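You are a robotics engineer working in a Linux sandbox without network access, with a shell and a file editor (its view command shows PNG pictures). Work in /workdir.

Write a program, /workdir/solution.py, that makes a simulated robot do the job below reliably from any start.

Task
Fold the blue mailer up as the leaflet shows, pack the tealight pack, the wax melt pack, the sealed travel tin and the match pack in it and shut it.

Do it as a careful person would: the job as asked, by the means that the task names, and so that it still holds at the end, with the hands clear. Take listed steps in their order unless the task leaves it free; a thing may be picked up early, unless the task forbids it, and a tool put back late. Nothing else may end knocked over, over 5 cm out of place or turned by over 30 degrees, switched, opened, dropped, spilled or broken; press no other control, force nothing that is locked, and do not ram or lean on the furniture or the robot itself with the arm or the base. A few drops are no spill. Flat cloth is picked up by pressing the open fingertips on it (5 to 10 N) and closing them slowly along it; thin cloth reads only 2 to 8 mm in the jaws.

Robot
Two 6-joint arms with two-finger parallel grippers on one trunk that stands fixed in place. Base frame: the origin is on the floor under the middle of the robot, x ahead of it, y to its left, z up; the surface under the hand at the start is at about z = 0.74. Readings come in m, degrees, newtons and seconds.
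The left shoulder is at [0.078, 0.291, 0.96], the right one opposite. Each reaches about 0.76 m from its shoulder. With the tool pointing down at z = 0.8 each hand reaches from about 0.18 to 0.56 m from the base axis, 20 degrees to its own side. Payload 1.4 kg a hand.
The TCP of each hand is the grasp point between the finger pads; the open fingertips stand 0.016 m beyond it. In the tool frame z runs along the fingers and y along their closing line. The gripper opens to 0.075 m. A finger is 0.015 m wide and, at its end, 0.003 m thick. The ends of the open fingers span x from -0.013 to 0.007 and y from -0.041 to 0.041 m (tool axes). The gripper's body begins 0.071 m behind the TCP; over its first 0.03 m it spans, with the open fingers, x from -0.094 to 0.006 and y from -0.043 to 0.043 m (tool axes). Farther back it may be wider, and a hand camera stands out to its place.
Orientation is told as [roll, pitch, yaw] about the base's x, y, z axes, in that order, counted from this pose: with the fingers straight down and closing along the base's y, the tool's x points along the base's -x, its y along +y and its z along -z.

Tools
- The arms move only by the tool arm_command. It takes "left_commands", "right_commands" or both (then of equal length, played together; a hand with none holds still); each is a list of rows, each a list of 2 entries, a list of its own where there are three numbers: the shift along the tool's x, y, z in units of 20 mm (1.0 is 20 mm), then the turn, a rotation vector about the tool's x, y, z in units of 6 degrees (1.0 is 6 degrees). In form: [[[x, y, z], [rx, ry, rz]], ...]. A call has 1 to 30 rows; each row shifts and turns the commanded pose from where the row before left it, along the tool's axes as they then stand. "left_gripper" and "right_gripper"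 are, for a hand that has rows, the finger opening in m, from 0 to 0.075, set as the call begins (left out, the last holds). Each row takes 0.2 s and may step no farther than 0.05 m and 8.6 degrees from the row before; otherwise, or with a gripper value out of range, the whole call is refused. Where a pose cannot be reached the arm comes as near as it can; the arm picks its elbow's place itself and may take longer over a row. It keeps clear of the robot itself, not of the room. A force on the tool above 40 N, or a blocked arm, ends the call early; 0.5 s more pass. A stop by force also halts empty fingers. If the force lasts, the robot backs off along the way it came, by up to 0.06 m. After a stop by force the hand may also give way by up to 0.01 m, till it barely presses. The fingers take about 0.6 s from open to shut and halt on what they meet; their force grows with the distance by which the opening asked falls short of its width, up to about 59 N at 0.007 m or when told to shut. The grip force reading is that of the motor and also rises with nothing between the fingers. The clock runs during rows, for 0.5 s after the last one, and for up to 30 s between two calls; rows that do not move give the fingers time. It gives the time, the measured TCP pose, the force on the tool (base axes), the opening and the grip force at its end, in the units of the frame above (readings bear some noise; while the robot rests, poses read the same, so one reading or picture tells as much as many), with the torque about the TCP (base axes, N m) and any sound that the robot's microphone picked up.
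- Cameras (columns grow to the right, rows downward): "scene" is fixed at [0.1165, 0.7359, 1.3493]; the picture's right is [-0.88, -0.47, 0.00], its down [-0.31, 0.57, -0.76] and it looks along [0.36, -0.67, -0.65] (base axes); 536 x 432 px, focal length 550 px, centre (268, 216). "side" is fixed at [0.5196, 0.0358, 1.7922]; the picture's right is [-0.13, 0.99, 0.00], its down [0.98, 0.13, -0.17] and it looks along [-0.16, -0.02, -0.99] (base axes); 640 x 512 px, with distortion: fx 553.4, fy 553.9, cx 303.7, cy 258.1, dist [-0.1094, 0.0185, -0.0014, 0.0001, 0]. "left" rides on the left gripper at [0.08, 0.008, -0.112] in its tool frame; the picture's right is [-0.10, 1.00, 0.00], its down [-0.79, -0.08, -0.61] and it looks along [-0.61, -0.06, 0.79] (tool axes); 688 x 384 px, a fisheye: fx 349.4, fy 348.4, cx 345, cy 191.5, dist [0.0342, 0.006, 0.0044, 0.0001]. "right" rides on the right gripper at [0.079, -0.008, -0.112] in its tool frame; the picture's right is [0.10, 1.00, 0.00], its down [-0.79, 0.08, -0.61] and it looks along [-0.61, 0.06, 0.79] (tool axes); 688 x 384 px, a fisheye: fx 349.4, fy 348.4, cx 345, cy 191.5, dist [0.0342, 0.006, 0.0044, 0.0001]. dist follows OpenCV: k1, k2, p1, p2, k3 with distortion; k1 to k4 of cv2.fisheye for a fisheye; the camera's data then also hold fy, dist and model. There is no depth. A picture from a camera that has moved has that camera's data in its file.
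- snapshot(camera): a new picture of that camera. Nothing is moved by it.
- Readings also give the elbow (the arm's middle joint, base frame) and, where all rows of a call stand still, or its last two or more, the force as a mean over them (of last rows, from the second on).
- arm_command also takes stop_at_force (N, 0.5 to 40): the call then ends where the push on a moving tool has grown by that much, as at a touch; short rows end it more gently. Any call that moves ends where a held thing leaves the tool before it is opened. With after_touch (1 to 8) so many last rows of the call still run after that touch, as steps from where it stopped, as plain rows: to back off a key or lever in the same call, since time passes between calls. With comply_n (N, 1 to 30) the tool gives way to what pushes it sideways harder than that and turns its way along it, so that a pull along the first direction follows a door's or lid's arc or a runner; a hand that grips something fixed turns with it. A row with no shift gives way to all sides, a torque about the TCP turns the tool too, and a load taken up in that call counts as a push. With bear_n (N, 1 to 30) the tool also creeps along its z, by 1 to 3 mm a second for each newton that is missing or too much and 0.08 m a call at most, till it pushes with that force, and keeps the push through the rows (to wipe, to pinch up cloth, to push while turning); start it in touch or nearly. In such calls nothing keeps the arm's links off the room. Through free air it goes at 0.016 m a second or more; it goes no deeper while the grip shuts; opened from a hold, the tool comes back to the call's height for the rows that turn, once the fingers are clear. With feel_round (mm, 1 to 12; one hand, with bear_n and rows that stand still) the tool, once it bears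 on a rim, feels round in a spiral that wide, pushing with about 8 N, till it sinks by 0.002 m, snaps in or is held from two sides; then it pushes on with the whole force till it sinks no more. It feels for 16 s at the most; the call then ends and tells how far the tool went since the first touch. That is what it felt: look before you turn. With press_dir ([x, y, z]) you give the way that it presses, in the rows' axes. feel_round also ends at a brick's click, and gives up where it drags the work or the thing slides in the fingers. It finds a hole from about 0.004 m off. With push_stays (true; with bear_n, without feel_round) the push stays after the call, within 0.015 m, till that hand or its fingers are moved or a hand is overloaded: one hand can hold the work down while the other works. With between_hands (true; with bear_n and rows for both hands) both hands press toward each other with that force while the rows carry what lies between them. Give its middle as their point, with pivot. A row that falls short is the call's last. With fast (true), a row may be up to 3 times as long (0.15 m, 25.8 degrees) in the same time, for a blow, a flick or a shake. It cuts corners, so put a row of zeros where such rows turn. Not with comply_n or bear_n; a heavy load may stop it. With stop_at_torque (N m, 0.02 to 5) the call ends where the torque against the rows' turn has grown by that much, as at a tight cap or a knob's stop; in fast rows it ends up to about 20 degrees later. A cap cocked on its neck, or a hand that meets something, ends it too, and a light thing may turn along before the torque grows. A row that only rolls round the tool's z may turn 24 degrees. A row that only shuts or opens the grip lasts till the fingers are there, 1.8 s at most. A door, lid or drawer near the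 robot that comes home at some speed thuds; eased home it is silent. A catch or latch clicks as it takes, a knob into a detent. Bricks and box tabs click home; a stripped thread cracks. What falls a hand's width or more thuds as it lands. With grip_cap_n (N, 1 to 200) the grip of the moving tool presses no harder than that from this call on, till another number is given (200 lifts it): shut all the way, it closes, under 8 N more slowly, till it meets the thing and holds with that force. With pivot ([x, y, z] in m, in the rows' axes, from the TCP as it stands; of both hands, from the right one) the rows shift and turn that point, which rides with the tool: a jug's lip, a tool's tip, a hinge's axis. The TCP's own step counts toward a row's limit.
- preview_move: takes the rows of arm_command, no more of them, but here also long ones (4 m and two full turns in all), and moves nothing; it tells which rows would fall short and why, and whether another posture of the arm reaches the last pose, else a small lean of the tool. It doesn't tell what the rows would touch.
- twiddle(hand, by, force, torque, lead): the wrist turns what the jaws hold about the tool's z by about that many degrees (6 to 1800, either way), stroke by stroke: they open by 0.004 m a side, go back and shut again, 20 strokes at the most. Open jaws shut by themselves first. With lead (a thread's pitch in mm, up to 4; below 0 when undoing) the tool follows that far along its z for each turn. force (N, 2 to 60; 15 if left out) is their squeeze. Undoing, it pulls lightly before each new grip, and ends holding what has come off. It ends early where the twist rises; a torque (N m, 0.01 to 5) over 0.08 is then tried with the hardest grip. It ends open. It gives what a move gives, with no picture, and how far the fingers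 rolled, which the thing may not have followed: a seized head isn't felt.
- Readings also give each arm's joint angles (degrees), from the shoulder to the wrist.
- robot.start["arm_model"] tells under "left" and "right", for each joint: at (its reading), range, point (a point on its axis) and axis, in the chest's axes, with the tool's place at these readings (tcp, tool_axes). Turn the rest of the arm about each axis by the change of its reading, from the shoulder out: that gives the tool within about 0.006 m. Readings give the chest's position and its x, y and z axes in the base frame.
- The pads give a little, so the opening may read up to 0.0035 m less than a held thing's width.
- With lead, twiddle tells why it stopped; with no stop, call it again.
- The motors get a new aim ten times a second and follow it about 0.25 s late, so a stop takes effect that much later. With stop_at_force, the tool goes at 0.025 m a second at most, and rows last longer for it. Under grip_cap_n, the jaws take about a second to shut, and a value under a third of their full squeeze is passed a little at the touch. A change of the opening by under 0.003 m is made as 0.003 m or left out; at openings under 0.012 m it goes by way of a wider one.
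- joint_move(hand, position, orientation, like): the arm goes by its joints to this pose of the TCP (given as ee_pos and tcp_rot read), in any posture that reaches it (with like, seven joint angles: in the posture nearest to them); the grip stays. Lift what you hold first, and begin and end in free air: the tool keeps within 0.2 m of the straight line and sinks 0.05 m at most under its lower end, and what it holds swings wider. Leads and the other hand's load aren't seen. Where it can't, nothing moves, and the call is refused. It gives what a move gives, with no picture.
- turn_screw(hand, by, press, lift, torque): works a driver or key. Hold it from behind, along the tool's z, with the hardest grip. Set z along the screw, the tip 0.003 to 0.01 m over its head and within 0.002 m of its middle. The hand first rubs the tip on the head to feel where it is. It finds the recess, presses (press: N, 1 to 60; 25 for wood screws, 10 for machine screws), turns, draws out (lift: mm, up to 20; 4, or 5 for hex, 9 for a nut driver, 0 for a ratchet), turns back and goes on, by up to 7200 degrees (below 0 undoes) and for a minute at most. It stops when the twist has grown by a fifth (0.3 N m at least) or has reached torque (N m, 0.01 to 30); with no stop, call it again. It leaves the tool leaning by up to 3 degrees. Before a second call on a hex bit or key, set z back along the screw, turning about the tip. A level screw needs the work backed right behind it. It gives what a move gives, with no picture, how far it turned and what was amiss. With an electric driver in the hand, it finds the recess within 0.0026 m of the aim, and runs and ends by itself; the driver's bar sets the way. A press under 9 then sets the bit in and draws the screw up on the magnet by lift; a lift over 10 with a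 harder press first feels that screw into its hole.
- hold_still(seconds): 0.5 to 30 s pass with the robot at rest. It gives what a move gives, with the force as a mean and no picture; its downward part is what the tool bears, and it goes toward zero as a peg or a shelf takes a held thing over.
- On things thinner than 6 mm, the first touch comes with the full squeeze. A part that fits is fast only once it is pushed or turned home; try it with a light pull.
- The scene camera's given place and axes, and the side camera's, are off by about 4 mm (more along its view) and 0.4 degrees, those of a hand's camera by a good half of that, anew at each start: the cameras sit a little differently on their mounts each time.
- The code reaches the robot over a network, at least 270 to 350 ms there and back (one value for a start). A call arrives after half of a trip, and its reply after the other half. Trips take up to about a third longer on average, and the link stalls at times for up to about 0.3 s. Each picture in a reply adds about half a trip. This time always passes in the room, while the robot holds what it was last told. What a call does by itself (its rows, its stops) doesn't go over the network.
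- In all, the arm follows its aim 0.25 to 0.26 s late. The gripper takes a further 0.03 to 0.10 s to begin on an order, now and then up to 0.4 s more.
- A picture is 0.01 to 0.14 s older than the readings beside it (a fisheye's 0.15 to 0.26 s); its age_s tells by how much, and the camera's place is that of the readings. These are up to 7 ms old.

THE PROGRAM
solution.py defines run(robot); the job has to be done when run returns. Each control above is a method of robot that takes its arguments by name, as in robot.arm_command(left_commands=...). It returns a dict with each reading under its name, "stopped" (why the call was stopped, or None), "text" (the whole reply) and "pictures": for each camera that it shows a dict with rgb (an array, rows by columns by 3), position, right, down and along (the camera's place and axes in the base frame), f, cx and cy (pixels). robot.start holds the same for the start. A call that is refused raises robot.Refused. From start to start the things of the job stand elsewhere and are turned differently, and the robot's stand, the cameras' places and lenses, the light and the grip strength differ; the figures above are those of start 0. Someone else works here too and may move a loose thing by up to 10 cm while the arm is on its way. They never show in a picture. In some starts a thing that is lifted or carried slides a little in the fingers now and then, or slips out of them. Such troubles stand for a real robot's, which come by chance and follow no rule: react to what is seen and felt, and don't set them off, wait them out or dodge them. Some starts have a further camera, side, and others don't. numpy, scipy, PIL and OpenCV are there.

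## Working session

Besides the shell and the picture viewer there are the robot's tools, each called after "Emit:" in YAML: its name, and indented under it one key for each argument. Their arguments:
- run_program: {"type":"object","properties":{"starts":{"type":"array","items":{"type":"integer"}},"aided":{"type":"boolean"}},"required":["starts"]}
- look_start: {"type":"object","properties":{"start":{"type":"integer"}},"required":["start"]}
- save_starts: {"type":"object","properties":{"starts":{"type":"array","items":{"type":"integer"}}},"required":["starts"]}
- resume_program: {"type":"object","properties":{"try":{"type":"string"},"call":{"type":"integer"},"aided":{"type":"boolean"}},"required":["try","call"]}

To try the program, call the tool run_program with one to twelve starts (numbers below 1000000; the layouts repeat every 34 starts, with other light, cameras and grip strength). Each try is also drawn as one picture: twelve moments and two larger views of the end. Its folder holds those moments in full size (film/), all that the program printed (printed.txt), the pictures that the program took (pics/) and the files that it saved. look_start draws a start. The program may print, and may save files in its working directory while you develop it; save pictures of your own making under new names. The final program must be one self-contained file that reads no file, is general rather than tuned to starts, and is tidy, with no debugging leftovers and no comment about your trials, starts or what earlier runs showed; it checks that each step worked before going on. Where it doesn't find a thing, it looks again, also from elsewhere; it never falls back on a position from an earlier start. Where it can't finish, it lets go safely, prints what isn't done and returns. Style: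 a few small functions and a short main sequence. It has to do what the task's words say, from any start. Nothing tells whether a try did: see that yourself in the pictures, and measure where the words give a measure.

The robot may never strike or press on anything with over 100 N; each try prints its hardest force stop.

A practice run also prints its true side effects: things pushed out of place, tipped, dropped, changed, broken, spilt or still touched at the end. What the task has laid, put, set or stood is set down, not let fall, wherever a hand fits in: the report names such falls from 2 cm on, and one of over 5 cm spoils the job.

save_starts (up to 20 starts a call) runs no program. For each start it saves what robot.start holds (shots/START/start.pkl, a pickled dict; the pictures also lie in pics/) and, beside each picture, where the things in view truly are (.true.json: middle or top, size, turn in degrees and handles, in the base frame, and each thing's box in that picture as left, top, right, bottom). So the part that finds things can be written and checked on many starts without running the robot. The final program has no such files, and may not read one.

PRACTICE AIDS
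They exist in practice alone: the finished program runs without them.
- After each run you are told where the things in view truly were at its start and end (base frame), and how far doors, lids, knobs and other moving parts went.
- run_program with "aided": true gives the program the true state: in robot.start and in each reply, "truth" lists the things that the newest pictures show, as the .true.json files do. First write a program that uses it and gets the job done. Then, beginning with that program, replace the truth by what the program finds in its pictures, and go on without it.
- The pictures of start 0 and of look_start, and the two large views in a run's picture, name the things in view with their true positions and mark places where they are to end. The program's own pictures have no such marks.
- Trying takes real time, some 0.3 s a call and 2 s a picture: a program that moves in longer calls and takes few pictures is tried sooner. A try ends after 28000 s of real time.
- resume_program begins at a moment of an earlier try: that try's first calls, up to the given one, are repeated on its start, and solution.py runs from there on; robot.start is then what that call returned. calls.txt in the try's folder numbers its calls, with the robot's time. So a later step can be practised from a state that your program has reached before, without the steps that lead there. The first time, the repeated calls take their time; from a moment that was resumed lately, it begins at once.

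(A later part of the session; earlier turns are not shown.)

View /workdir/view/a.png

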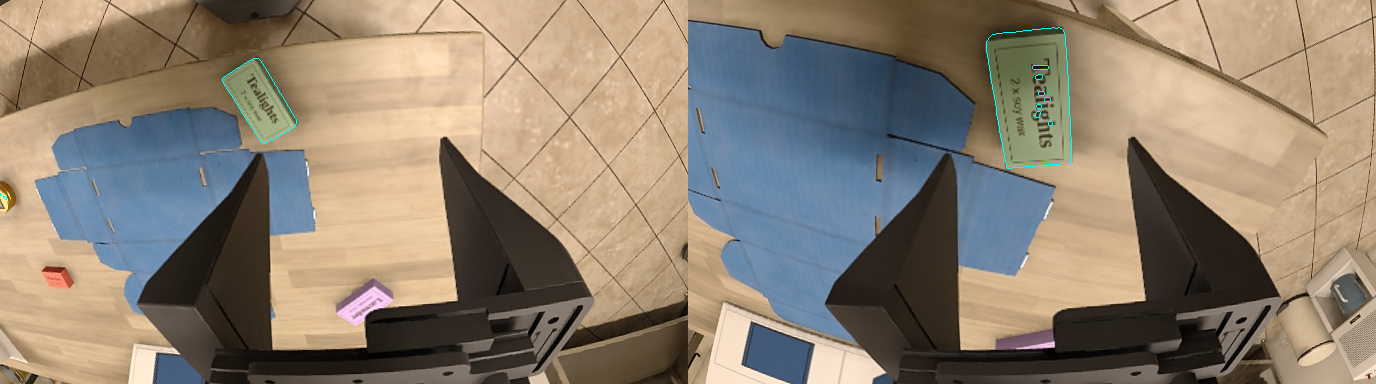

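```bash
cd /workdir; wc -l src/*.py; ls tools runs | head -100
```

```text
   98 src/base.py
   56 src/blank.py
  116 src/dev.py
  188 src/fold.py
  163 src/items.py
   15 src/main.py
  234 src/rig.py
  258 src/see.py
  139 src/turn.py
  104 src/walls.py
 1371 total
runs:
003_start4
004_start4
005_start4
006_start4
007_start4
008_start4
009_start11
010_start11
011_start13
011_start20
011_start4
012_start11
013_start11
014_start11
015_start13
016_start13
017_start13
018_start13
019_start13
020_start4
021_start4
022_start14
023_start14
024_start14
025_start14
026_start14
027_start14
028_start14
029_start14
030_start14
031_start14
032_start14
033_start14
034_start14
035_start14
036_start14
037_start14
038_start14
039_start14
040_start14
041_start14
042_start14
043_start14
044_start14
045_start14
046_start14
047_start14
048_start14
049_start14
050_start14
051_start14
052_start16
052_start3

tools:
armid.py
armid2.py
armid3.py
cam.py
dry.py
err.py
geo.py
keep.py
keep2.py
kins.py
logs.py
mk.sh
model.py
mont.py
pnp.py
tab.py
top.py
```

```bash
cd /workdir; cat src/base.py src/blank.py src/see.py
```

```text
import re

import numpy as np
import cv2
from scipy.optimize import least_squares
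from scipy.spatial.transform import Rotation as Rot

DOWN = np.diag([-1.0, 1.0, -1.0])


def unit(v):
    v = np.asarray(v, float)
    return v / np.linalg.norm(v)


def turn(axis, degrees):
    return cv2.Rodrigues(unit(axis) * np.radians(degrees))[0]


def pose(p, R=np.eye(3)):
    T = np.eye(4)
    T[:3, :3], T[:3, 3] = R, p
    return T


def apply(T, P):
    return np.asarray(P, float) @ T[:3, :3].T + T[:3, 3]


def rpy(r, p, y):
    return Rot.from_euler('xyz', [r, p, y], degrees=True).as_matrix() @ DOWN


def rotvec(R):
    return Rot.from_matrix(R).as_rotvec()


def blend(A, B, s):
    w = rotvec(A[:3, :3].T @ B[:3, :3])
    return pose(A[:3, 3] + s * (B[:3, 3] - A[:3, 3]), A[:3, :3] @ Rot.from_rotvec(s * w).as_matrix())


def apart(A, B):
    return np.linalg.norm(A[:3, 3] - B[:3, 3]), np.degrees(np.linalg.norm(rotvec(A[:3, :3].T @ B[:3, :3])))


class Kin:
    def __init__(self, model, chest):
        use = [0, 1, 3, 4, 5, 6]
        self.at = np.radians(np.array(model['at'])[use])
        self.lo, self.hi = np.radians(np.array(model['range'])[use]).T
        self.point = np.array(model['point'])[use] + chest
        self.axis = np.array([unit(a) for a in np.array(model['axis'])[use]])
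        R = Rot.from_matrix(np.array(model['tool_axes']).T).as_matrix()
        self.tool = pose(np.array(model['tcp']) + chest, R)
        self.K = [np.cross(np.eye(3), a) for a in self.axis]

    def fk(self, q):
        R, t, pts, axes = np.eye(3), np.zeros(3), [], []
        for K, a, p, d in zip(self.K, self.axis, self.point, q - self.at):
            pts.append(R @ p + t)
            axes.append(R @ a)
            J = np.eye(3) + np.sin(d) * K + (1 - np.cos(d)) * K @ K
            t, R = t + R @ (p - J @ p), R @ J
        return pose(t, R) @ self.tool, np.array(pts), np.array(axes)

    def jac(self, q):
        T, pts, axes = self.fk(q)
        return T, np.vstack([np.cross(axes, T[:3, 3] - pts).T, axes.T])

    def ik(self, T, q=None):
        q = self.at.copy() if q is None else q.copy()
        for _ in range(60):
            F, J = self.jac(q)
            e = np.r_[T[:3, 3] - F[:3, 3], cv2.Rodrigues(T[:3, :3] @ F[:3, :3].T)[0].ravel()]
            if np.abs(e).max() < 2e-5:
                return q, np.degrees(min((q - self.lo).min(), (self.hi - q).min()))
            d = J.T @ np.linalg.solve(J @ J.T + 1e-4 * np.eye(6), e)
            q = np.clip(q + d * min(1, 0.4 / np.abs(d).max()), self.lo - 0.7, self.hi + 0.7)
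        return q, -99.0


def project(p, P):
    d = np.asarray(P, float) - np.asarray(p['position'])
    x, y, z = d @ np.asarray(p['right']), d @ np.asarray(p['down']), d @ np.asarray(p['along'])
    if p.get('model') == 'fisheye':
        r = np.hypot(x, y) + 1e-12
        t, k = np.arctan2(r, z), p['dist']
        t = t * (1 + k[0] * t ** 2 + k[1] * t ** 4 + k[2] * t ** 6 + k[3] * t ** 8)
        u, v = x / r * t, y / r * t
    else:
        u, v = x / z, y / z
        if 'dist' in p:
            k1, k2, p1, p2, k3 = p['dist']
            r2 = u * u + v * v
            g = 1 + k1 * r2 + k2 * r2 ** 2 + k3 * r2 ** 3
            u, v = u * g + 2 * p1 * u * v + p2 * (r2 + 2 * u * u), v * g + p1 * (r2 + 2 * v * v) + 2 * p2 * u * v
    return np.stack([p['cx'] + p['f'] * u, p['cy'] + p.get('fy', p['f']) * v], -1)
from base import *

TABLE = 0.74
CARD = 0.0025
TIN = 'sealed travel tin'
ITEMS = {'tealight pack': (82, 42, 19), 'wax melt pack': (75, 40, 18), TIN: (50, 50, 21), 'match pack': (56, 36, 17)}


def mirrored(points):
    return points + [(-x, y) for x, y in points[::-1]]


def build_panels():
    """name -> (parent, point on the crease, its axis, outline) in mm, in the flat blank's frame."""
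    X, Y = np.array([1.0, 0, 0]), np.array([0, 1.0, 0])
    panels = {
        'base': (None, None, None, mirrored([(93, -59), (93, 59)])),
        'front': ('base', (0, -59), -X, mirrored([(0, -106), (6, -108), (9, -112), (10, -116.5), (90, -116.5), (90, -59)])),
        'back': ('base', (0, 59), X, mirrored([(90, 59), (90, 117)])),
        'lid': ('back', (0, 117), X, mirrored([(82, 117), (82, 231.4)])),
        'tuck': ('lid', (0, 231.4), X, mirrored([(77.5, 231.4), (77.5, 264), (75, 273), (69, 280), (60, 283)])),
    }
    ear = [(90, 62), (140, 62), (145, 66), (145, 98), (121, 112), (90, 115)]
    for side, s in (('L', -1), ('R', 1)):
        parts = {
            'outer': ('base', 93.2, [(93.2, -59.5), (151.2, -59.5), (151.2, 59.5), (93.2, 59.5)]),
            'top': ('outer' + side, 151.2, [(151.2, -55.5), (158, -55.5), (158, 55.5), (151.2, 55.5)]),
            'inner': ('top' + side, 158, [(158, -55.5), (214, -52.5), (214, 52.5), (158, 55.5)]),
            'fear': ('front', 90, [(x, -y) for x, y in ear[::-1]]),
            'bear': ('back', 90, ear),
            'wing': ('lid', 82, [(82, 120), (92, 122), (103, 129), (113, 139), (122, 152), (131, 168), (131, 207), (82, 225)]),
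        }
        for name, (parent, x, outline) in parts.items():
            panels[name + side] = (parent, (s * x, 0), -s * Y, [(s * u, v) for u, v in outline][::s])
    return panels


PANELS = build_panels()


def crease_pose(name, angle):
    _, point, axis, _ = PANELS[name]
    R, p = turn(axis, angle), np.array([*point, CARD * 500]) / 1000
    return pose(p - R @ p, R)


def panel_pose(name, angles):
    parent = PANELS[name][0]
    return panel_pose(parent, angles) @ crease_pose(name, angles[name]) if parent else np.eye(4)


def panel_poses(angles):
    poses = {}
    for name, (parent, *_) in PANELS.items():
        poses[name] = poses[parent] @ crease_pose(name, angles.get(name, 0.0)) if parent else np.eye(4)
    return poses
from base import *
from blank import *

SLOTS = [[(sx * 84, sy * 18.5), (sx * 84, sy * 43.5), (sx * 89, sy * 43.5), (sx * 89, sy * 18.5)][::sx * sy] for sx in (-1, 1) for sy in (-1, 1)]


def edge_samples(spacing=4.0):
    """Points along every panel's outline: panel number, point, direction of the edge."""
    rows = []
    for k, (name, panel) in enumerate(PANELS.items()):
        for outline in [panel[3]] + (SLOTS if name == 'base' else []):
            for a, b in zip(np.array(outline, float), np.roll(outline, -1, 0)):
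                n = int(np.linalg.norm(b - a) / spacing)
                rows += [[k, *(a + (b - a) * (i + 0.5) / n) / 1000, CARD / 2, *unit(b - a), 0] for i in range(n)]
    rows = np.array(rows)
    return rows[:, 0].astype(int), rows[:, 1:4], rows[:, 4:]


def rim_samples():
    """The corners of every panel, and enough points between them to follow a fisheye's bend."""
    rows = np.array([[k, *(a + (b - a) * s) / 1000, CARD / 2] for k, panel in enumerate(PANELS.values())
                     for a, b in zip(np.array(panel[3], float), np.roll(panel[3], -1, 0))
                     for s in np.linspace(0, 1, 1 + int(np.linalg.norm(b - a) / 25), endpoint=False)])
    return rows[:, 0].astype(int), rows[:, 1:]


def panel_masks():
    masks = np.zeros((len(PANELS), 900, 900), np.uint8)
    for mask, (name, panel) in zip(masks, PANELS.items()):
        for outline, value in [(panel[3], 1)] + [(s, 0) for s in SLOTS if name == 'base']:
            cv2.fillPoly(mask, [np.int32((np.array(outline) + (225, 140)) * 32)], value, shift=4)
    return masks


EDGE_PANEL, EDGE_POINT, EDGE_ALONG = edge_samples()
RIM_PANEL, RIM_POINT = rim_samples()
COMPASS = np.array([f(np.arange(24) * np.pi / 12) for f in (np.cos, np.sin)])
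MASKS = panel_masks()


def cast(frames, origin, rays):
    """For rays from origin: the number of the first panel met (-1: none) and how far along the ray it is."""
    first, depth = np.full(len(rays), -1), np.full(len(rays), np.inf)
    for k, T in enumerate(frames):
        o, d = T[:3, :3].T @ (origin - T[:3, 3]), rays @ T[:3, :3]
        t = (CARD / 2 - o[2]) / (d[:, 2] + 1e-12)
        cell = np.clip((o[:2] + t[:, None] * d[:, :2] + (0.225, 0.14)) * 2000 + 0.5, 0, 899).astype(int)
        hit = (t > 0) & (t < depth) & (MASKS[k, cell[:, 1], cell[:, 0]] > 0)
        first[hit], depth[hit] = k, t[hit]
    return first, depth


def frames_of(M, angles):
    return np.array([M @ T for T in panel_poses(angles).values()])


def camera_pose(pic):
    return pose(pic['position'], Rot.from_matrix(np.array([pic['right'], pic['down'], pic['along']]).T).as_matrix())


def posed(pic, C):
    return dict(pic, position=C[:3, 3], right=C[:3, 0], down=C[:3, 1], along=C[:3, 2])


def sample(image, uv):
    uv = uv.astype(np.float32)
    return cv2.remap(image, uv[..., 0], uv[..., 1], cv2.INTER_LINEAR, borderMode=cv2.BORDER_REPLICATE)


def blueness(rgb):
    rgb = rgb.astype(np.float32)
    return (rgb[..., 2] - rgb[..., 0]) / (rgb[..., 2] + rgb[..., 0] + 12)


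def find_edges(pic, frames, reach):
    """Seeks the blank's visible outline in a picture, up to reach pixels from where the model puts it."""
    F, eye = frames[EDGE_PANEL], np.asarray(pic['position'])
    R = F[:, :3, :3]
    P = np.einsum('nij,nj->ni', R, EDGE_POINT) + F[:, :3, 3]
    along, normal = np.einsum('nij,nj->ni', R, EDGE_ALONG), R[:, :, 2]
    out = np.cross(P - eye, along)
    out *= (np.sign(np.sum(out * np.cross(along, normal), 1)) / (np.linalg.norm(out, axis=1) + 1e-12))[:, None]
    face = np.sign(np.sum(out * normal, 1))[:, None] * CARD / 2
    own, near = cast(frames, eye, P - 0.0012 * out - eye)
    behind, _ = cast(frames, eye, P + 0.002 * out - eye)
    P = P + face * normal
    uv = project(pic, P)
    t = project(pic, P + 0.001 * along) - uv
    n = np.c_[t[:, 1], -t[:, 0]] / (np.linalg.norm(t, axis=1, keepdims=True) + 1e-9)
    n *= np.sign(np.sum(n * (project(pic, P + 0.001 * out) - uv), 1))[:, None]
    h, w = pic['rgb'].shape[:2]
    ok = (own == EDGE_PANEL) & (behind < 0) & (uv > 3).all(1) & (uv < (w - 4, h - 4)).all(1) & ((P - eye) @ pic['along'] > 0.02)
    if ok.sum() < 5:
        return None
    i = np.flatnonzero(ok)
    s = np.arange(-reach - 3, reach + 3.1, 0.5)
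    side = np.c_[n[i, 1], -n[i, 0]][:, None]
    line = uv[i, None] + s[None, :, None] * n[i, None]
    rgb = sum(sample(pic['rgb'], line + d * side).astype(np.float32) for d in (-1, 0, 1)) / 3
    blue, red = blueness(rgb), rgb[..., 0]
    fall = (blue[:, 2:-10] - blue[:, 10:-2]) * (blue[:, :-12] > 0.06) * (blue[:, 12:] < -0.03) * (red[:, 12:] > 50)
    j = np.argmax(fall * np.exp(-0.25 * (s[6:-6] / reach) ** 2), 1)
    rows = np.arange(len(i))[:, None]
    window = (rgb[..., 0] - 0.5 * rgb[..., 2])[rows, j[:, None] + np.arange(13)]
    low, high = window[:, :6].min(1, keepdims=True), window[:, 7:].max(1, keepdims=True)
    rise = np.clip((window - low) / (high - low + 1e-6), 0, 1)
    rise[np.arange(13) < np.argmin(window[:, :6], 1)[:, None]] = 0
    rise[np.arange(13) > 7 + np.argmax(window[:, 7:], 1)[:, None]] = 1
    offset = s[6 + j] + 3.25 - 0.5 * rise.sum(1)
    good = fall[rows[:, 0], j] > 0.12
    i, offset = i[good], offset[good]
    return dict(panel=EDGE_PANEL[i], point=EDGE_POINT[i] + face[i] * [0, 0, 1], uv=uv[i] + offset[:, None] * n[i], normal=n[i], sought=int(ok.sum()))


def edge_misfit(pic, frames, e):
    F = frames[e['panel']]
    P = np.einsum('nij,nj->ni', F[:, :3, :3], e['point']) + F[:, :3, 3]
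    return np.sum((project(pic, P) - e['uv']) * e['normal'], 1)


def twist(x):
    return pose(x[:3], cv2.Rodrigues(x[3:6])[0])


def find_tip(pic, guess):
    """The pixel of the dark fingertip's apex near guess, or None."""
    u, v = np.int32(guess) - (24, 22)
    light = cv2.resize(pic['rgb'][v:v + 50, u:u + 48].max(2).astype(np.float32), None, fx=4, fy=4, interpolation=cv2.INTER_CUBIC)
    finger, ground = np.percentile(light[150:], 15), np.median(light[:30])
    if ground < 1.5 * finger + 10:
        return None
    _, labels = cv2.connectedComponents(np.uint8(light < (finger + ground) / 2))
    rows, cols = np.nonzero(labels == np.argmax(np.bincount(labels[-1], minlength=2)[1:]) + 1)
    if len(rows) < 800 or rows.min() < 8:
        return None
    top = rows < rows.min() + 10
    return np.array([u + (cols[top].mean() + 0.5) / 4 - 0.5, v + rows.min() / 4 - 0.5])


def tints(rgb):
    """Each pixel's redness and blueness, counted from the table's."""
    light = np.log(cv2.GaussianBlur(rgb, (3, 3), 0).astype(np.float32) + 6)
    red, blue = light[..., 0] - light[..., 1], light[..., 2] - light[..., 1]
    wood = (rgb.max(2) > 70) & (abs(red - 0.1) < 0.17) & (abs(blue + 0.21) < 0.12)
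    if wood.sum() < 500:
        return red - 0.09, blue + 0.19
    return red - np.median(red[wood]), blue - np.median(blue[wood])


def card_map(rgb):
    """At a third of the size: 1 where a picture shows blue card, -1 where something else, 0 where it is too dark to tell."""
    red, blue = tints(rgb)
    card = (red < -0.2) & (blue > 0.22) & (rgb.max(2) > 25)
    other = ~card & (rgb.max(2) > 75) & (blue - red < 0.12)
    return cv2.resize(card.astype(np.float32) - other, (rgb.shape[1] // 3, rgb.shape[0] // 3), interpolation=cv2.INTER_AREA)


def cover(pic, shown, frames):
    """How much blue card the model's silhouette covers in a picture, less all else that it covers."""
    mask = np.zeros(shown.shape, np.uint8)
    F = frames[RIM_PANEL]
    uv = project(pic, np.einsum('nij,nj->ni', F[:, :3, :3], RIM_POINT) + F[:, :3, 3])
    uv = np.int32(np.clip((uv - 1) / 3, -900, 900) * 16)
    for outline in np.split(uv, np.flatnonzero(np.diff(RIM_PANEL)) + 1):
        cv2.fillPoly(mask, [outline], 1, shift=4)
    return float(shown[mask > 0].sum())


def climb(score, start, steps, halvings=3):
    """Pattern search for the highest score."""
    best, top = np.array(start, float), score(start)
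    for level in range(halvings):
        for _ in range(12):
            before = top
            for step in np.vstack([np.diag(steps), -np.diag(steps)]) / 2 ** level:
                value = score(best + step)
                if value > top:
                    best, top = best + step, value
            if top == before:
                break
    return top, best


def on_table(pic, uv, z=TABLE):
    """The point at height z that a pixel shows."""
    ahead = np.asarray(pic['position']) + np.asarray(pic['along']) * min(0.5, (pic['position'][2] - z) / max(0.2, -pic['along'][2]))
    return least_squares(lambda p: project(pic, [*p, z]) - uv, ahead[:2], x_scale=0.01, max_nfev=30).x


def find_blank(pics):
    """The flat blank's place, sought over the whole table."""
    maps = [card_map(pic['rgb']) for pic in pics]
    grid = np.array([(x, y, TABLE) for x in np.arange(0.14, 0.72, 0.01) for y in np.arange(-0.45, 0.46, 0.01)])
    blue = sum(cv2.remap(m, *np.float32((project(pic, grid) - 1) / 3).T[:, None], cv2.INTER_LINEAR)[0] for pic, m in zip(pics, maps)) > 0.5
    if blue.sum() < 200:
        return None
    flat = frames_of(np.eye(4), {})

    def score(p):
        frames = lying(p) @ pose([0, -0.05, 0]) @ flat
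        return sum(cover(pic, m, frames) for pic, m in zip(pics, maps))
    middle = np.median(grid[blue, :2], 0)
    seeds = [climb(score, [*middle, yaw], (0.02, 0.02, 0.15), 1) for yaw in np.arange(12) * np.pi / 6]
    best = climb(score, max(seeds, key=lambda s: s[0])[1], (0.01, 0.01, 0.06))[1]
    return np.array([*apply(lying(best), [0, -0.05, 0])[:2], best[2]])


def item_mask(rgb, name):
    red, blue = tints(rgb)
    mask = {'tealight pack': lambda: (red + 1.2 * np.maximum(blue, 0) < -0.1) & (blue > -0.55),
            'wax melt pack': lambda: (blue > 0.21) & (red > -0.025) & (red < 0.35),
            'sealed travel tin': lambda: (blue < -0.17) & (red > -0.1) & (red < 0.14 - 0.2 * blue),
            'match pack': lambda: red > 0.24 - 0.3 * np.minimum(blue, 0)}[name]() & (rgb.max(2) > 25)
    if name == TIN:
        gleam = (rgb[..., :2].min(2) > 240) & (cv2.dilate(np.uint8(mask), np.ones((25, 25))) > 0)
        mask |= gleam & (np.median(rgb[..., 1]) < 205)
    return cv2.morphologyEx(cv2.medianBlur(np.uint8(mask), 3), cv2.MORPH_CLOSE, np.ones((3, 3)))


def item_points(name):
    length, width, height = ITEMS[name]
    if name == TIN:
        rim = COMPASS.T * width / 2
    else:
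        rim = np.array([(x * length / 2, y * width / 2) for x in (-1, 0, 1) for y in (-1, 0, 1)])
    return np.array([(*p, z) for p in rim for z in (0, height)]) / 1000


def lying(place, z=TABLE):
    return pose([place[0], place[1], z], turn([0, 0, 1], np.degrees(place[2])))


def lightness(pic, name, T):
    """How light a pack's top is against the table round it; cups of the same tint are darker."""
    top = np.array([(x, y, 1) for x in np.linspace(-0.35, 0.35, 7) for y in np.linspace(-0.3, 0.3, 5)]) * ITEMS[name] / 1000
    ring = np.c_[COMPASS.T * 0.06, np.zeros(24)]
    top, ring = (sample(pic['rgb'], project(pic, apply(T, P))[None])[0].max(1) for P in (top, ring))
    return np.percentile(top, 60) / (np.percentile(ring, 60) + 1)


def find_item(pic, name, floor=TABLE):
    """Fits an item's outline to each patch of its colour. Gives (misfit, place) for each, the best first."""
    count, labels, stats, centres = cv2.connectedComponentsWithStats(item_mask(pic['rgb'], name))
    points, found = item_points(name), []
    for k in sorted(range(1, count), key=lambda k: -stats[k, 4])[:6]:
        centre = on_table(pic, centres[k], floor + 0.012)
        if stats[k, 4] < 50 or not (0.1 < centre[0] < 0.85 and abs(centre[1]) < 0.65):
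            continue
        seen = (np.argwhere(labels == k)[:, ::-1] @ COMPASS).max(0) + 0.3

        def misfit(place):
            return (project(pic, apply(lying(place, floor), points)) @ COMPASS).max(0) - seen
        size = np.mean(seen + np.roll(seen, 12))
        fits = [least_squares(misfit, [*centre, yaw], x_scale=(0.01, 0.01, 0.3), loss='soft_l1', max_nfev=20) for yaw in (0.1, 1.1, 2.1)[:1 if name == TIN else 3]]
        fit = min(fits, key=lambda f: f.cost)
        if name == TIN or lightness(pic, name, lying(fit.x, floor)) > 0.93:
            found.append((max(0, np.mean(abs(fit.fun)) - 0.3) / size, fit.x))
    return sorted(found, key=lambda f: f[0])
```

```bash
cd /workdir; cat src/rig.py src/fold.py
```

```text
from see import *

SPRING = np.array([80, 80, 80, 10, 10, 10.0])
FLEX = np.array([0.31, 0.07, 0.03, 0.04, 0.1, 0.11])
APEX = np.array([[0.007, -0.0385, 0.0133], [0.007, 0.0385, 0.0133]])
HULL = np.array([(x, y, z) for x in (-94, 7) for y in (-45, 45) for z in (-71, -100)] + [(x, y, z) for x in (70, 102) for y in (-20, 20) for z in (-105, -135)]) / 1000
NAME = {'L': 'left', 'R': 'right'}
FOLDS = list(PANELS)[1:]


class Failed(Exception):
    """A step has not worked."""


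class Belief:
    """A Gaussian over the arms' and cameras' errors, the mailer's place and its fold angles."""
    ARM = [0.05] * 6 + [0.004] * 3 + [0.008] * 3
    CAMERA = [0.004, 0.004, 0.007] + [0.007] * 3
    PARTS = dict(place=[0.02, 0.02, 0.1], **{name: [0.05] for name in FOLDS},
                 left=ARM, right=ARM, scene=CAMERA, side=CAMERA, jitter=[0.0006] * 3 + [0.002] * 3)
    COARSE = np.array([0.005, 0.005, 0.04] + [3.5] * len(FOLDS) + [0.03] * 42)

    def __init__(self):
        ends = np.cumsum([len(v) for v in self.PARTS.values()])
        self.index = {k: np.arange(e - len(v), e) for (k, v), e in zip(self.PARTS.items(), ends)}
        self.x = np.zeros(ends[-1])
        self.cov = np.diag(np.concatenate(list(self.PARTS.values())) ** 2)

    def get(self, name, x=None):
        return (self.x if x is None else x)[self.index[name]]

    def reset(self, name, value, spread):
        i = self.index[name]
        self.x[i], self.cov[i], self.cov[:, i] = value, 0, 0
        self.cov[i, i] = np.square(spread)

    def loosen(self, name, spread):
        i = self.index[name]
        self.cov[i, i] += np.square(spread)

    def place(self, x=None):
        return lying(self.get('place', x))

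    def angles(self, x=None):
        return {name: float(self.get(name, x)[0]) for name in FOLDS}

    def frames(self, x=None):
        return frames_of(self.place(x), self.angles(x))

    def settle(self, views, free, spread):
        """A coarse fit, by silhouettes, of what is too uncertain for its edges to be found."""
        maps, steps = [card_map(view(self.x)['rgb']) for _, view in views], np.eye(len(self.x))[free] * spread

        def score(z):
            x = self.x + z @ steps
            frames = self.frames(x)
            return sum(cover(view(x), shown, frames) for (_, view), shown in zip(views, maps)) / 40 - z @ z / 2
        z = np.zeros(len(free))
        for way in np.eye(len(free)):
            z = max((z + way * v for v in np.linspace(-3, 3, 13)), key=score)
        return self.x + climb(score, z, np.full(len(free), 0.4), 2)[1] @ steps

    def update(self, views, reaches=(14, 8, 4, 2)):
        """Fits the belief to views: (camera, function from the state to the posed picture). Gives the count of matched edge points."""
        self.reset('jitter', 0, self.PARTS['jitter'])
        sigma = np.sqrt(np.diag(self.cov))
        parts = {camera for camera, _ in views} | {'jitter', 'place'} | {f for f in FOLDS if sigma[self.index[f]] > 0.1}
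        active = np.sort(np.concatenate([self.index[k] for k in parts]))
        prior = np.linalg.inv(self.cov / np.outer(sigma, sigma))
        alone = sigma / np.sqrt(np.diag(prior))
        free = active[alone[active] > self.COARSE[active]]
        x = self.settle(views, free, alone) if len(free) else self.x.copy()
        for reach in reaches:
            frames = self.frames(x)
            found = [(view, find_edges(view(x), frames, reach)) for _, view in views]
            found = [(view, e) for view, e in found if e]
            if not found:
                return 0

            def misfit(x):
                frames = self.frames(x)
                return np.concatenate([edge_misfit(view(x), frames, e) for view, e in found])
            r0, x0 = misfit(x), x.copy()
            J = np.zeros((len(r0), len(x)))
            for i in active:
                J[:, i] = (misfit(x + np.eye(len(x))[i] * sigma[i] * 0.01) - r0) * 100
            for scale in np.geomspace(reach / 2, max(0.5, reach / 8), 8):
                r = r0 + J @ ((x - x0) / sigma)
                w = 0.25 / (1 + (r / scale) ** 2) ** 2 / max(1, scale) ** 2
                H = J.T @ (J * w[:, None]) + prior
                x = x - sigma * np.linalg.solve(H, J.T @ (w * r) + prior @ ((x - self.x) / sigma))
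        self.x, self.cov = x, np.linalg.inv(H) * np.outer(sigma, sigma)
        return int((abs(misfit(x)) < 1.2).sum())

    def agreement(self, views):
        """The share of the mailer's silhouette that shows blue, less the share that shows the table."""
        pics, frames = [view(self.x) for _, view in views], self.frames()
        maps = [card_map(pic['rgb']) for pic in pics]
        return sum(cover(p, m, frames) for p, m in zip(pics, maps)) / (sum(cover(p, abs(m), frames) for p, m in zip(pics, maps)) + 1)


class Hand:
    """One arm: turns true poses and forces into commands, and readings into true poses and forces."""

    def __init__(self, rig, side):
        start = rig.robot.start
        self.rig, self.name = rig, NAME[side]
        self.kin = Kin(start['arm_model'][self.name], np.array(start['chest position']))
        self.cmd = self.read()
        self.mount = np.linalg.inv(self.cmd) @ camera_pose(start['pictures'][self.name])
        self.shift = np.zeros(3)

    def reading(self, key):
        return self.rig.last[self.name + '_' + key]

    def opening(self):
        return self.reading('grip_width') * 1000

    def read(self):
        return pose(self.reading('ee_pos'), rpy(*self.reading('tcp_rot')))

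    def solve(self, T):
        return self.kin.ik(T, np.radians(self.reading('joint angles'))[[0, 1, 3, 4, 5, 6]])[0]

    def reaches(self, T):
        """Whether the arm can stand at T, with some room to its joints' ends and to the robot's body."""
        hull = apply(T, HULL)
        return ((hull[:, 0] > 0.175) | (hull[:, 2] > 0.888)).all() and self.kin.ik(T)[1] > 8

    def bent(self, read):
        q = self.solve(read)
        return q + FLEX * (q - self.solve(self.cmd))

    def corrected(self, q, x=None):
        e = self.rig.belief.get(self.name, x)
        T = self.kin.fk(q + e[:6])[0]
        return pose(T[:3, 3] + e[6:9], cv2.Rodrigues(e[9:])[0] @ T[:3, :3])

    def true(self):
        return self.corrected(self.bent(self.read()))

    def command(self, T, *loads):
        """The command under which the tool stands at T while it exerts the loads: force, point, force, point ..."""
        e = self.rig.belief.get(self.name)
        q = self.solve(pose(T[:3, 3] - e[6:9], cv2.Rodrigues(-e[9:])[0] @ T[:3, :3]))
        wrench = sum((np.r_[force, np.cross(point - T[:3, 3], force)] for force, point in zip(loads[::2], loads[1::2])), np.zeros(6))
        sprung = self.kin.jac(q)[1].T @ wrench / SPRING
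        sprung /= max(1, np.degrees(abs(sprung).max()) / 13)
        return self.kin.fk(q - e[:6] + (1 + FLEX) * sprung)[0]

    def push(self):
        """The force that the fingertips exert, from how far the joints are sprung."""
        q = self.solve(self.read())
        T, J = self.kin.jac(q)
        A = J[:3].T + np.cross(J[3:].T, T[:3, :3] @ [0, 0, 0.015])
        return np.linalg.lstsq(A / SPRING[:, None], self.solve(self.cmd) - q, rcond=None)[0]

    def view(self, pic):
        q = self.bent(camera_pose(pic) @ np.linalg.inv(self.mount))
        belief, mount = self.rig.belief, pose(-self.shift) @ self.mount
        return lambda x: posed(pic, self.corrected(q, x) @ twist(belief.get('jitter', x)) @ mount)

    def tip_shift(self, pic):
        """Where the open fingertips stand in the hand camera's picture, as a shift of the tool."""
        pic = posed(pic, self.mount)
        tips = [find_tip(pic, uv) for uv in project(pic, APEX)]
        if any(t is None for t in tips):
            return None
        fit = least_squares(lambda m: (project(pic, APEX + m / 1000) - tips).ravel(), np.zeros(3))
        return fit.x / 1000 if abs(fit.fun).max() < 1.5 else None


class Rig:
    """Both arms and the cameras."""

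    def __init__(self, robot):
        self.robot, self.last, self.belief, self.clicks = robot, robot.start, Belief(), 0
        self.hands = {side: Hand(self, side) for side in 'LR'}
        self.fixed = [camera for camera in ('scene', 'side') if camera in robot.start['pictures']]

    def play(self, ways, grip, options):
        """One call along commanded poses. If card or an item slips from the jaws, it goes on from there."""
        call = dict(options)
        for side, way in ways.items():
            steps = [np.linalg.inv(A) @ B for A, B in zip([self.hands[side].cmd] + way, way)]
            call[NAME[side] + '_commands'] = [[(D[:3, 3] / 0.02).tolist(), (np.degrees(rotvec(D[:3, :3])) / 6).tolist()] for D in steps]
            if side in grip:
                call[NAME[side] + '_gripper'] = grip[side] / 1000
        self.last = self.robot.arm_command(**call)
        stopped = self.last['stopped']
        self.clicks += sum(line.count('click') for line in self.last['text'].split('\n') if line.startswith('heard'))
        for side, way in ways.items():
            self.hands[side].cmd = self.hands[side].read() if stopped else way[-1]
        if stopped and 'left the tool' in stopped:
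            row = int(re.search(r'\d+', stopped).group())
            self.send({side: way[row - 1:] for side, way in ways.items()}, grip=grip)
        elif stopped or 'out of reach' in self.last['text']:
            raise Failed(stopped or 'a hand could not get to its place')

    def send(self, paths, step=0.02, deg=6.0, grip=None, wait=0, **options):
        """Plays the commanded poses of both hands together, in rows of at most step and deg; grip is in mm."""
        grip = grip or {}
        paths = {h: [self.hands[h].cmd] + paths.get(h, []) for h in {*paths, *grip}}
        n = max(2, *map(len, paths.values()))
        paths = {h: p + p[-1:] * (n - len(p)) for h, p in paths.items()}
        ways = {h: [] for h in paths}
        for i in range(1, n):
            gaps = [apart(p[i - 1], p[i]) for p in paths.values()]
            k = max(1, *(int(np.ceil(max(d / step, a / deg) - 1e-6)) for d, a in gaps))
            for h, p in paths.items():
                ways[h] += [blend(p[i - 1], p[i], (j + 1) / k) for j in range(k)]
        ways = {h: w + w[-1:] * wait for h, w in ways.items()}
        for first in range(0, max(map(len, ways.values())), 30):
            self.play({h: way[first:first + 30] for h, way in ways.items()}, grip, options)

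    def move(self, **options):
        """Moves the hands (L=, R=) through true poses; a tuple adds the force to push with there."""
        paths = {h: options.pop(h) for h in 'LR' if h in options}
        paths = {h: p if isinstance(p, list) else [p] for h, p in paths.items()}
        self.send({h: [self.hands[h].command(*(a if isinstance(a, tuple) else (a,))) for a in p] for h, p in paths.items()}, **options)

    def jump(self, side, T):
        """Goes to T by the joints, which also puts an end to any doubt about the commanded pose."""
        hand = self.hands[side]
        angles = Rot.from_matrix(T[:3, :3] @ DOWN).as_euler('xyz', degrees=True)
        self.last = self.robot.joint_move(hand=hand.name, position=T[:3, 3].tolist(), orientation=angles.tolist())
        hand.cmd = hand.read() if self.last['stopped'] else T

    def view(self, camera):
        pic = self.robot.snapshot(camera=camera)['pictures'][camera]
        for hand in self.hands.values():
            if hand.name == camera:
                return camera, hand.view(pic)
        return camera, lambda x: posed(pic, camera_pose(pic) @ twist(self.belief.get(camera, x)))
from rig import *

X, Y, Z = np.eye(3)
SIGN = {'L': -1, 'R': 1}
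OTHER = {'L': 'R', 'R': 'L'}
PARK = {'L': pose([0.28, 0.33, 0.93], DOWN), 'R': pose([0.28, -0.33, 0.93], DOWN)}
TIP = np.array([0.001, 0.0, 0.0153])
TRAVEL = dict(step=0.035, deg=8)


def aim(spin=0, out=0, back=0):
    """A hand's axes in the mailer's frame: fingers down and closing along x, camera in front;
    then spun about z, and its body leant toward +y (back) and +x (out)."""
    return turn(Y, out) @ turn(X, -back) @ turn(Z, spin) @ np.array([[0, -1, 0], [-1, 0, 0], [0, 0, -1.0]])


def raised(T, mm):
    return pose(mm / 1000 * Z) @ T


class Arc:
    """The way of a fingertip that rides at a point of a panel while a crease turns."""

    def __init__(self, job, crease, point, axes, panel=None, pad=0, **bent):
        self.job, self.crease, self.point, self.axes, self.pad = job, crease, point, axes, pad
        self.panel, self.bent = panel or crease, bent

    def at(self, angle):
        return self.job.on_panel(self.panel, self.point, **self.bent, **{self.crease: angle})

    def spoke(self, angle):
        return (self.at(angle) - self.at(angle + 180)) / 2

    def spot(self, angle, across=0.0, along=0.0, shift=(0, 0, 0)):
        force = across * unit(self.spoke(angle + 90)) - along * unit(self.spoke(angle))
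        axes = self.axes(angle) if callable(self.axes) else self.axes
        return self.job.spot(self.at(angle) + shift, axes, self.pad, force)

    def felt(self, near):
        """The angle at which the fingertip stands, and how hard it turns the panel."""
        tip, force = self.job.feel(self.job.worker, self.pad)
        d = tip - self.at(near) + self.spoke(near)
        angle = near + np.degrees(np.arctan2(d @ self.spoke(near + 90), d @ self.spoke(near)))
        return angle, force @ unit(self.spoke(angle + 90))


class Job:
    """Two-handed work in the mailer's frame (mm), which may be mirrored in x."""

    def __init__(self, rig):
        self.rig, self.belief, self.holding, self.braced = rig, rig.belief, None, False
        self.items, self.room = {}, None
        self.sides('R')

    def sides(self, worker, mirror=None):
        self.worker, self.helper, self.mirror = worker, OTHER[worker], mirror or SIGN[worker]

    def frame(self):
        return self.belief.place() @ np.diag([self.mirror, 1, 1, 1])

    def name(self, panel):
        """The panel's full name; of a pair, the one on the +x side."""
        return panel if panel in PANELS else panel + 'LR'[self.mirror > 0]

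    def angle(self, panel):
        return self.belief.angles()[self.name(panel)]

    def expect(self, spread=3.0, **angles):
        for panel, angle in angles.items():
            self.belief.reset(self.name(panel), angle, spread)

    def doubt(self, spread, *panels):
        for panel in panels:
            self.belief.loosen(self.name(panel), spread)

    def on_panel(self, panel, point, **bent):
        angles = {**self.belief.angles(), **{self.name(k): v for k, v in bent.items()}}
        flip = np.array([self.mirror, 1, 1])
        return flip * apply(panel_pose(self.name(panel), angles), flip * point / 1000) * 1000

    def tip(self, pad):
        """A point of the fingertips in the tool's frame: pad is its offset along the closing line, or (toward the camera, that)."""
        x, y = pad if isinstance(pad, tuple) else (0, pad)
        return TIP + np.array([x, self.mirror * y, 0]) / 1000

    def spot(self, point, axes, pad=0, force=(0, 0, 0)):
        """Pose, force and contact point of a hand whose fingertip is at point."""
        M = self.frame()
        P, R = apply(M, np.divide(point, 1000)), M[:3, :3] @ axes @ np.diag([1, self.mirror, 1])
        return pose(P - R @ self.tip(pad), R), M[:3, :3] @ force, P

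    def feel(self, side, pad=0):
        """A fingertip's place and push."""
        hand, back = self.rig.hands[side], np.linalg.inv(self.frame())
        return apply(back @ hand.true(), self.tip(pad)) * 1000, back[:3, :3] @ hand.push()

    def help(self, spots, grip=None, **options):
        self.rig.move(**{self.helper: spots}, grip=None if grip is None else {self.helper: grip}, **options)

    def work(self, spots, grip=None, **options):
        """Moves the working hand, while a holding hand takes up its push."""
        paths = {self.worker: spots}
        if self.holding:
            T, press, P = self.holding
            if self.braced:
                paths[self.helper] = [(T, press, P, -force, point) for _, force, point in spots]
            else:
                paths[self.helper] = [(T, press - 0.5 * s[1] * [1, 1, 0] - np.linalg.norm(s[1]) * Z, P) for s in spots]
        self.rig.move(**paths, grip=None if grip is None else {self.worker: grip}, **options)

    def hold(self, point, axes, press=7, above=70):
        """Pins the mailer to the table with the helping hand's closed fingertips."""
        p = np.array([*point, 4.0])
        self.help([self.spot(p + above * Z, axes)], grip=0, **TRAVEL)
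        self.look(moved=0.006)
        self.holding = self.spot(p, axes, force=-press * Z)
        self.help([self.spot(p + 10 * Z, axes), self.spot(p, axes), self.holding], step=0.012)

    def pinch(self, point, axes, above=60):
        """Takes the upright front wall from above with the helping hand."""
        self.help([self.spot(np.add(point, above * Z), axes)], grip=40, **TRAVEL)
        self.look(moved=0.006)
        self.holding = self.spot(point, axes)
        self.help([self.holding], step=0.015)
        self.help([self.holding], grip=0, wait=3)
        self.expect(front=90)

    def bear(self, press):
        """Presses the pinched mailer down."""
        T, _, P = self.holding
        self.holding = T, -press * Z, P
        self.help([T, self.holding], step=0.012)

    def let_go(self, above=70, grip=None):
        T, self.holding, self.braced = self.holding[0], None, False
        if grip:
            self.help([T], step=0.012)
            self.help([T], grip=grip, wait=2)
        self.help([T, raised(T, above)], step=0.015)

    def sweep(self, arc, start, end, across, along=0.0, stride=20):
        """Turns a panel along an arc, pushing as hard as it proves to need."""
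        aimed = reached = start
        for _ in range(int((end - start) / stride) + 8):
            goal = min(end, aimed + stride, reached + stride + 5)
            self.work([arc.spot(a, across, along) for a in np.linspace(aimed, goal, 2 + int(abs(goal - aimed) / 15))[1:]], step=0.008)
            aimed = goal
            reached, across = arc.felt(aimed)
            self.expect(**{arc.crease: reached})
            if aimed == end and reached > end - 1.5:
                break
        if reached < end - 12:
            raise Failed('the %s does not fold' % arc.crease)

    def look(self, moved=0.003, cameras=('left', 'right', 'scene')):
        """Corrects the belief by pictures, and seeks farther if the mailer is not where it was thought to be."""
        views = [self.rig.view(camera) for camera in cameras]
        for hand in NAME.values():
            self.belief.loosen(hand, [0] * 6 + [0.001] * 3 + [0.003] * 3)
        before = self.belief.x.copy(), self.belief.cov.copy()
        fits = []
        for spread in (moved, 0.035):
            self.belief.x, self.belief.cov = before[0].copy(), before[1].copy()
            self.belief.loosen('place', (spread, spread, min(8 * spread, 0.2)))
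            matched = self.belief.update(views)
            fits.append((self.belief.agreement(views), self.belief.x, self.belief.cov))
            if matched > 60 and fits[0][0] > 0.9:
                break
        _, self.belief.x, self.belief.cov = fits[-1] if fits[-1][0] > fits[0][0] + 0.03 else fits[0]
        return views

    def park(self):
        self.rig.move(**PARK, **TRAVEL)

    def withdraw(self):
        """Lets go of everything, draws both hands back along their fingers and parks them."""
        self.holding, self.braced = None, False
        for side in (self.worker, self.helper):
            hand = self.rig.hands[side]
            T = hand.read()
            back = T @ pose(-0.07 * Z)
            for path, grip in (([T], hand.opening()), ([T], min(75, hand.opening() + 18)), ([back, raised(back, 60)], None)):
                try:
                    self.rig.send({side: path}, grip=grip and {side: grip}, step=0.012, wait=2, grip_cap_n=200)
                except Failed:
                    pass
        for side in (self.worker, self.helper):
            self.rig.jump(side, PARK[side])
```

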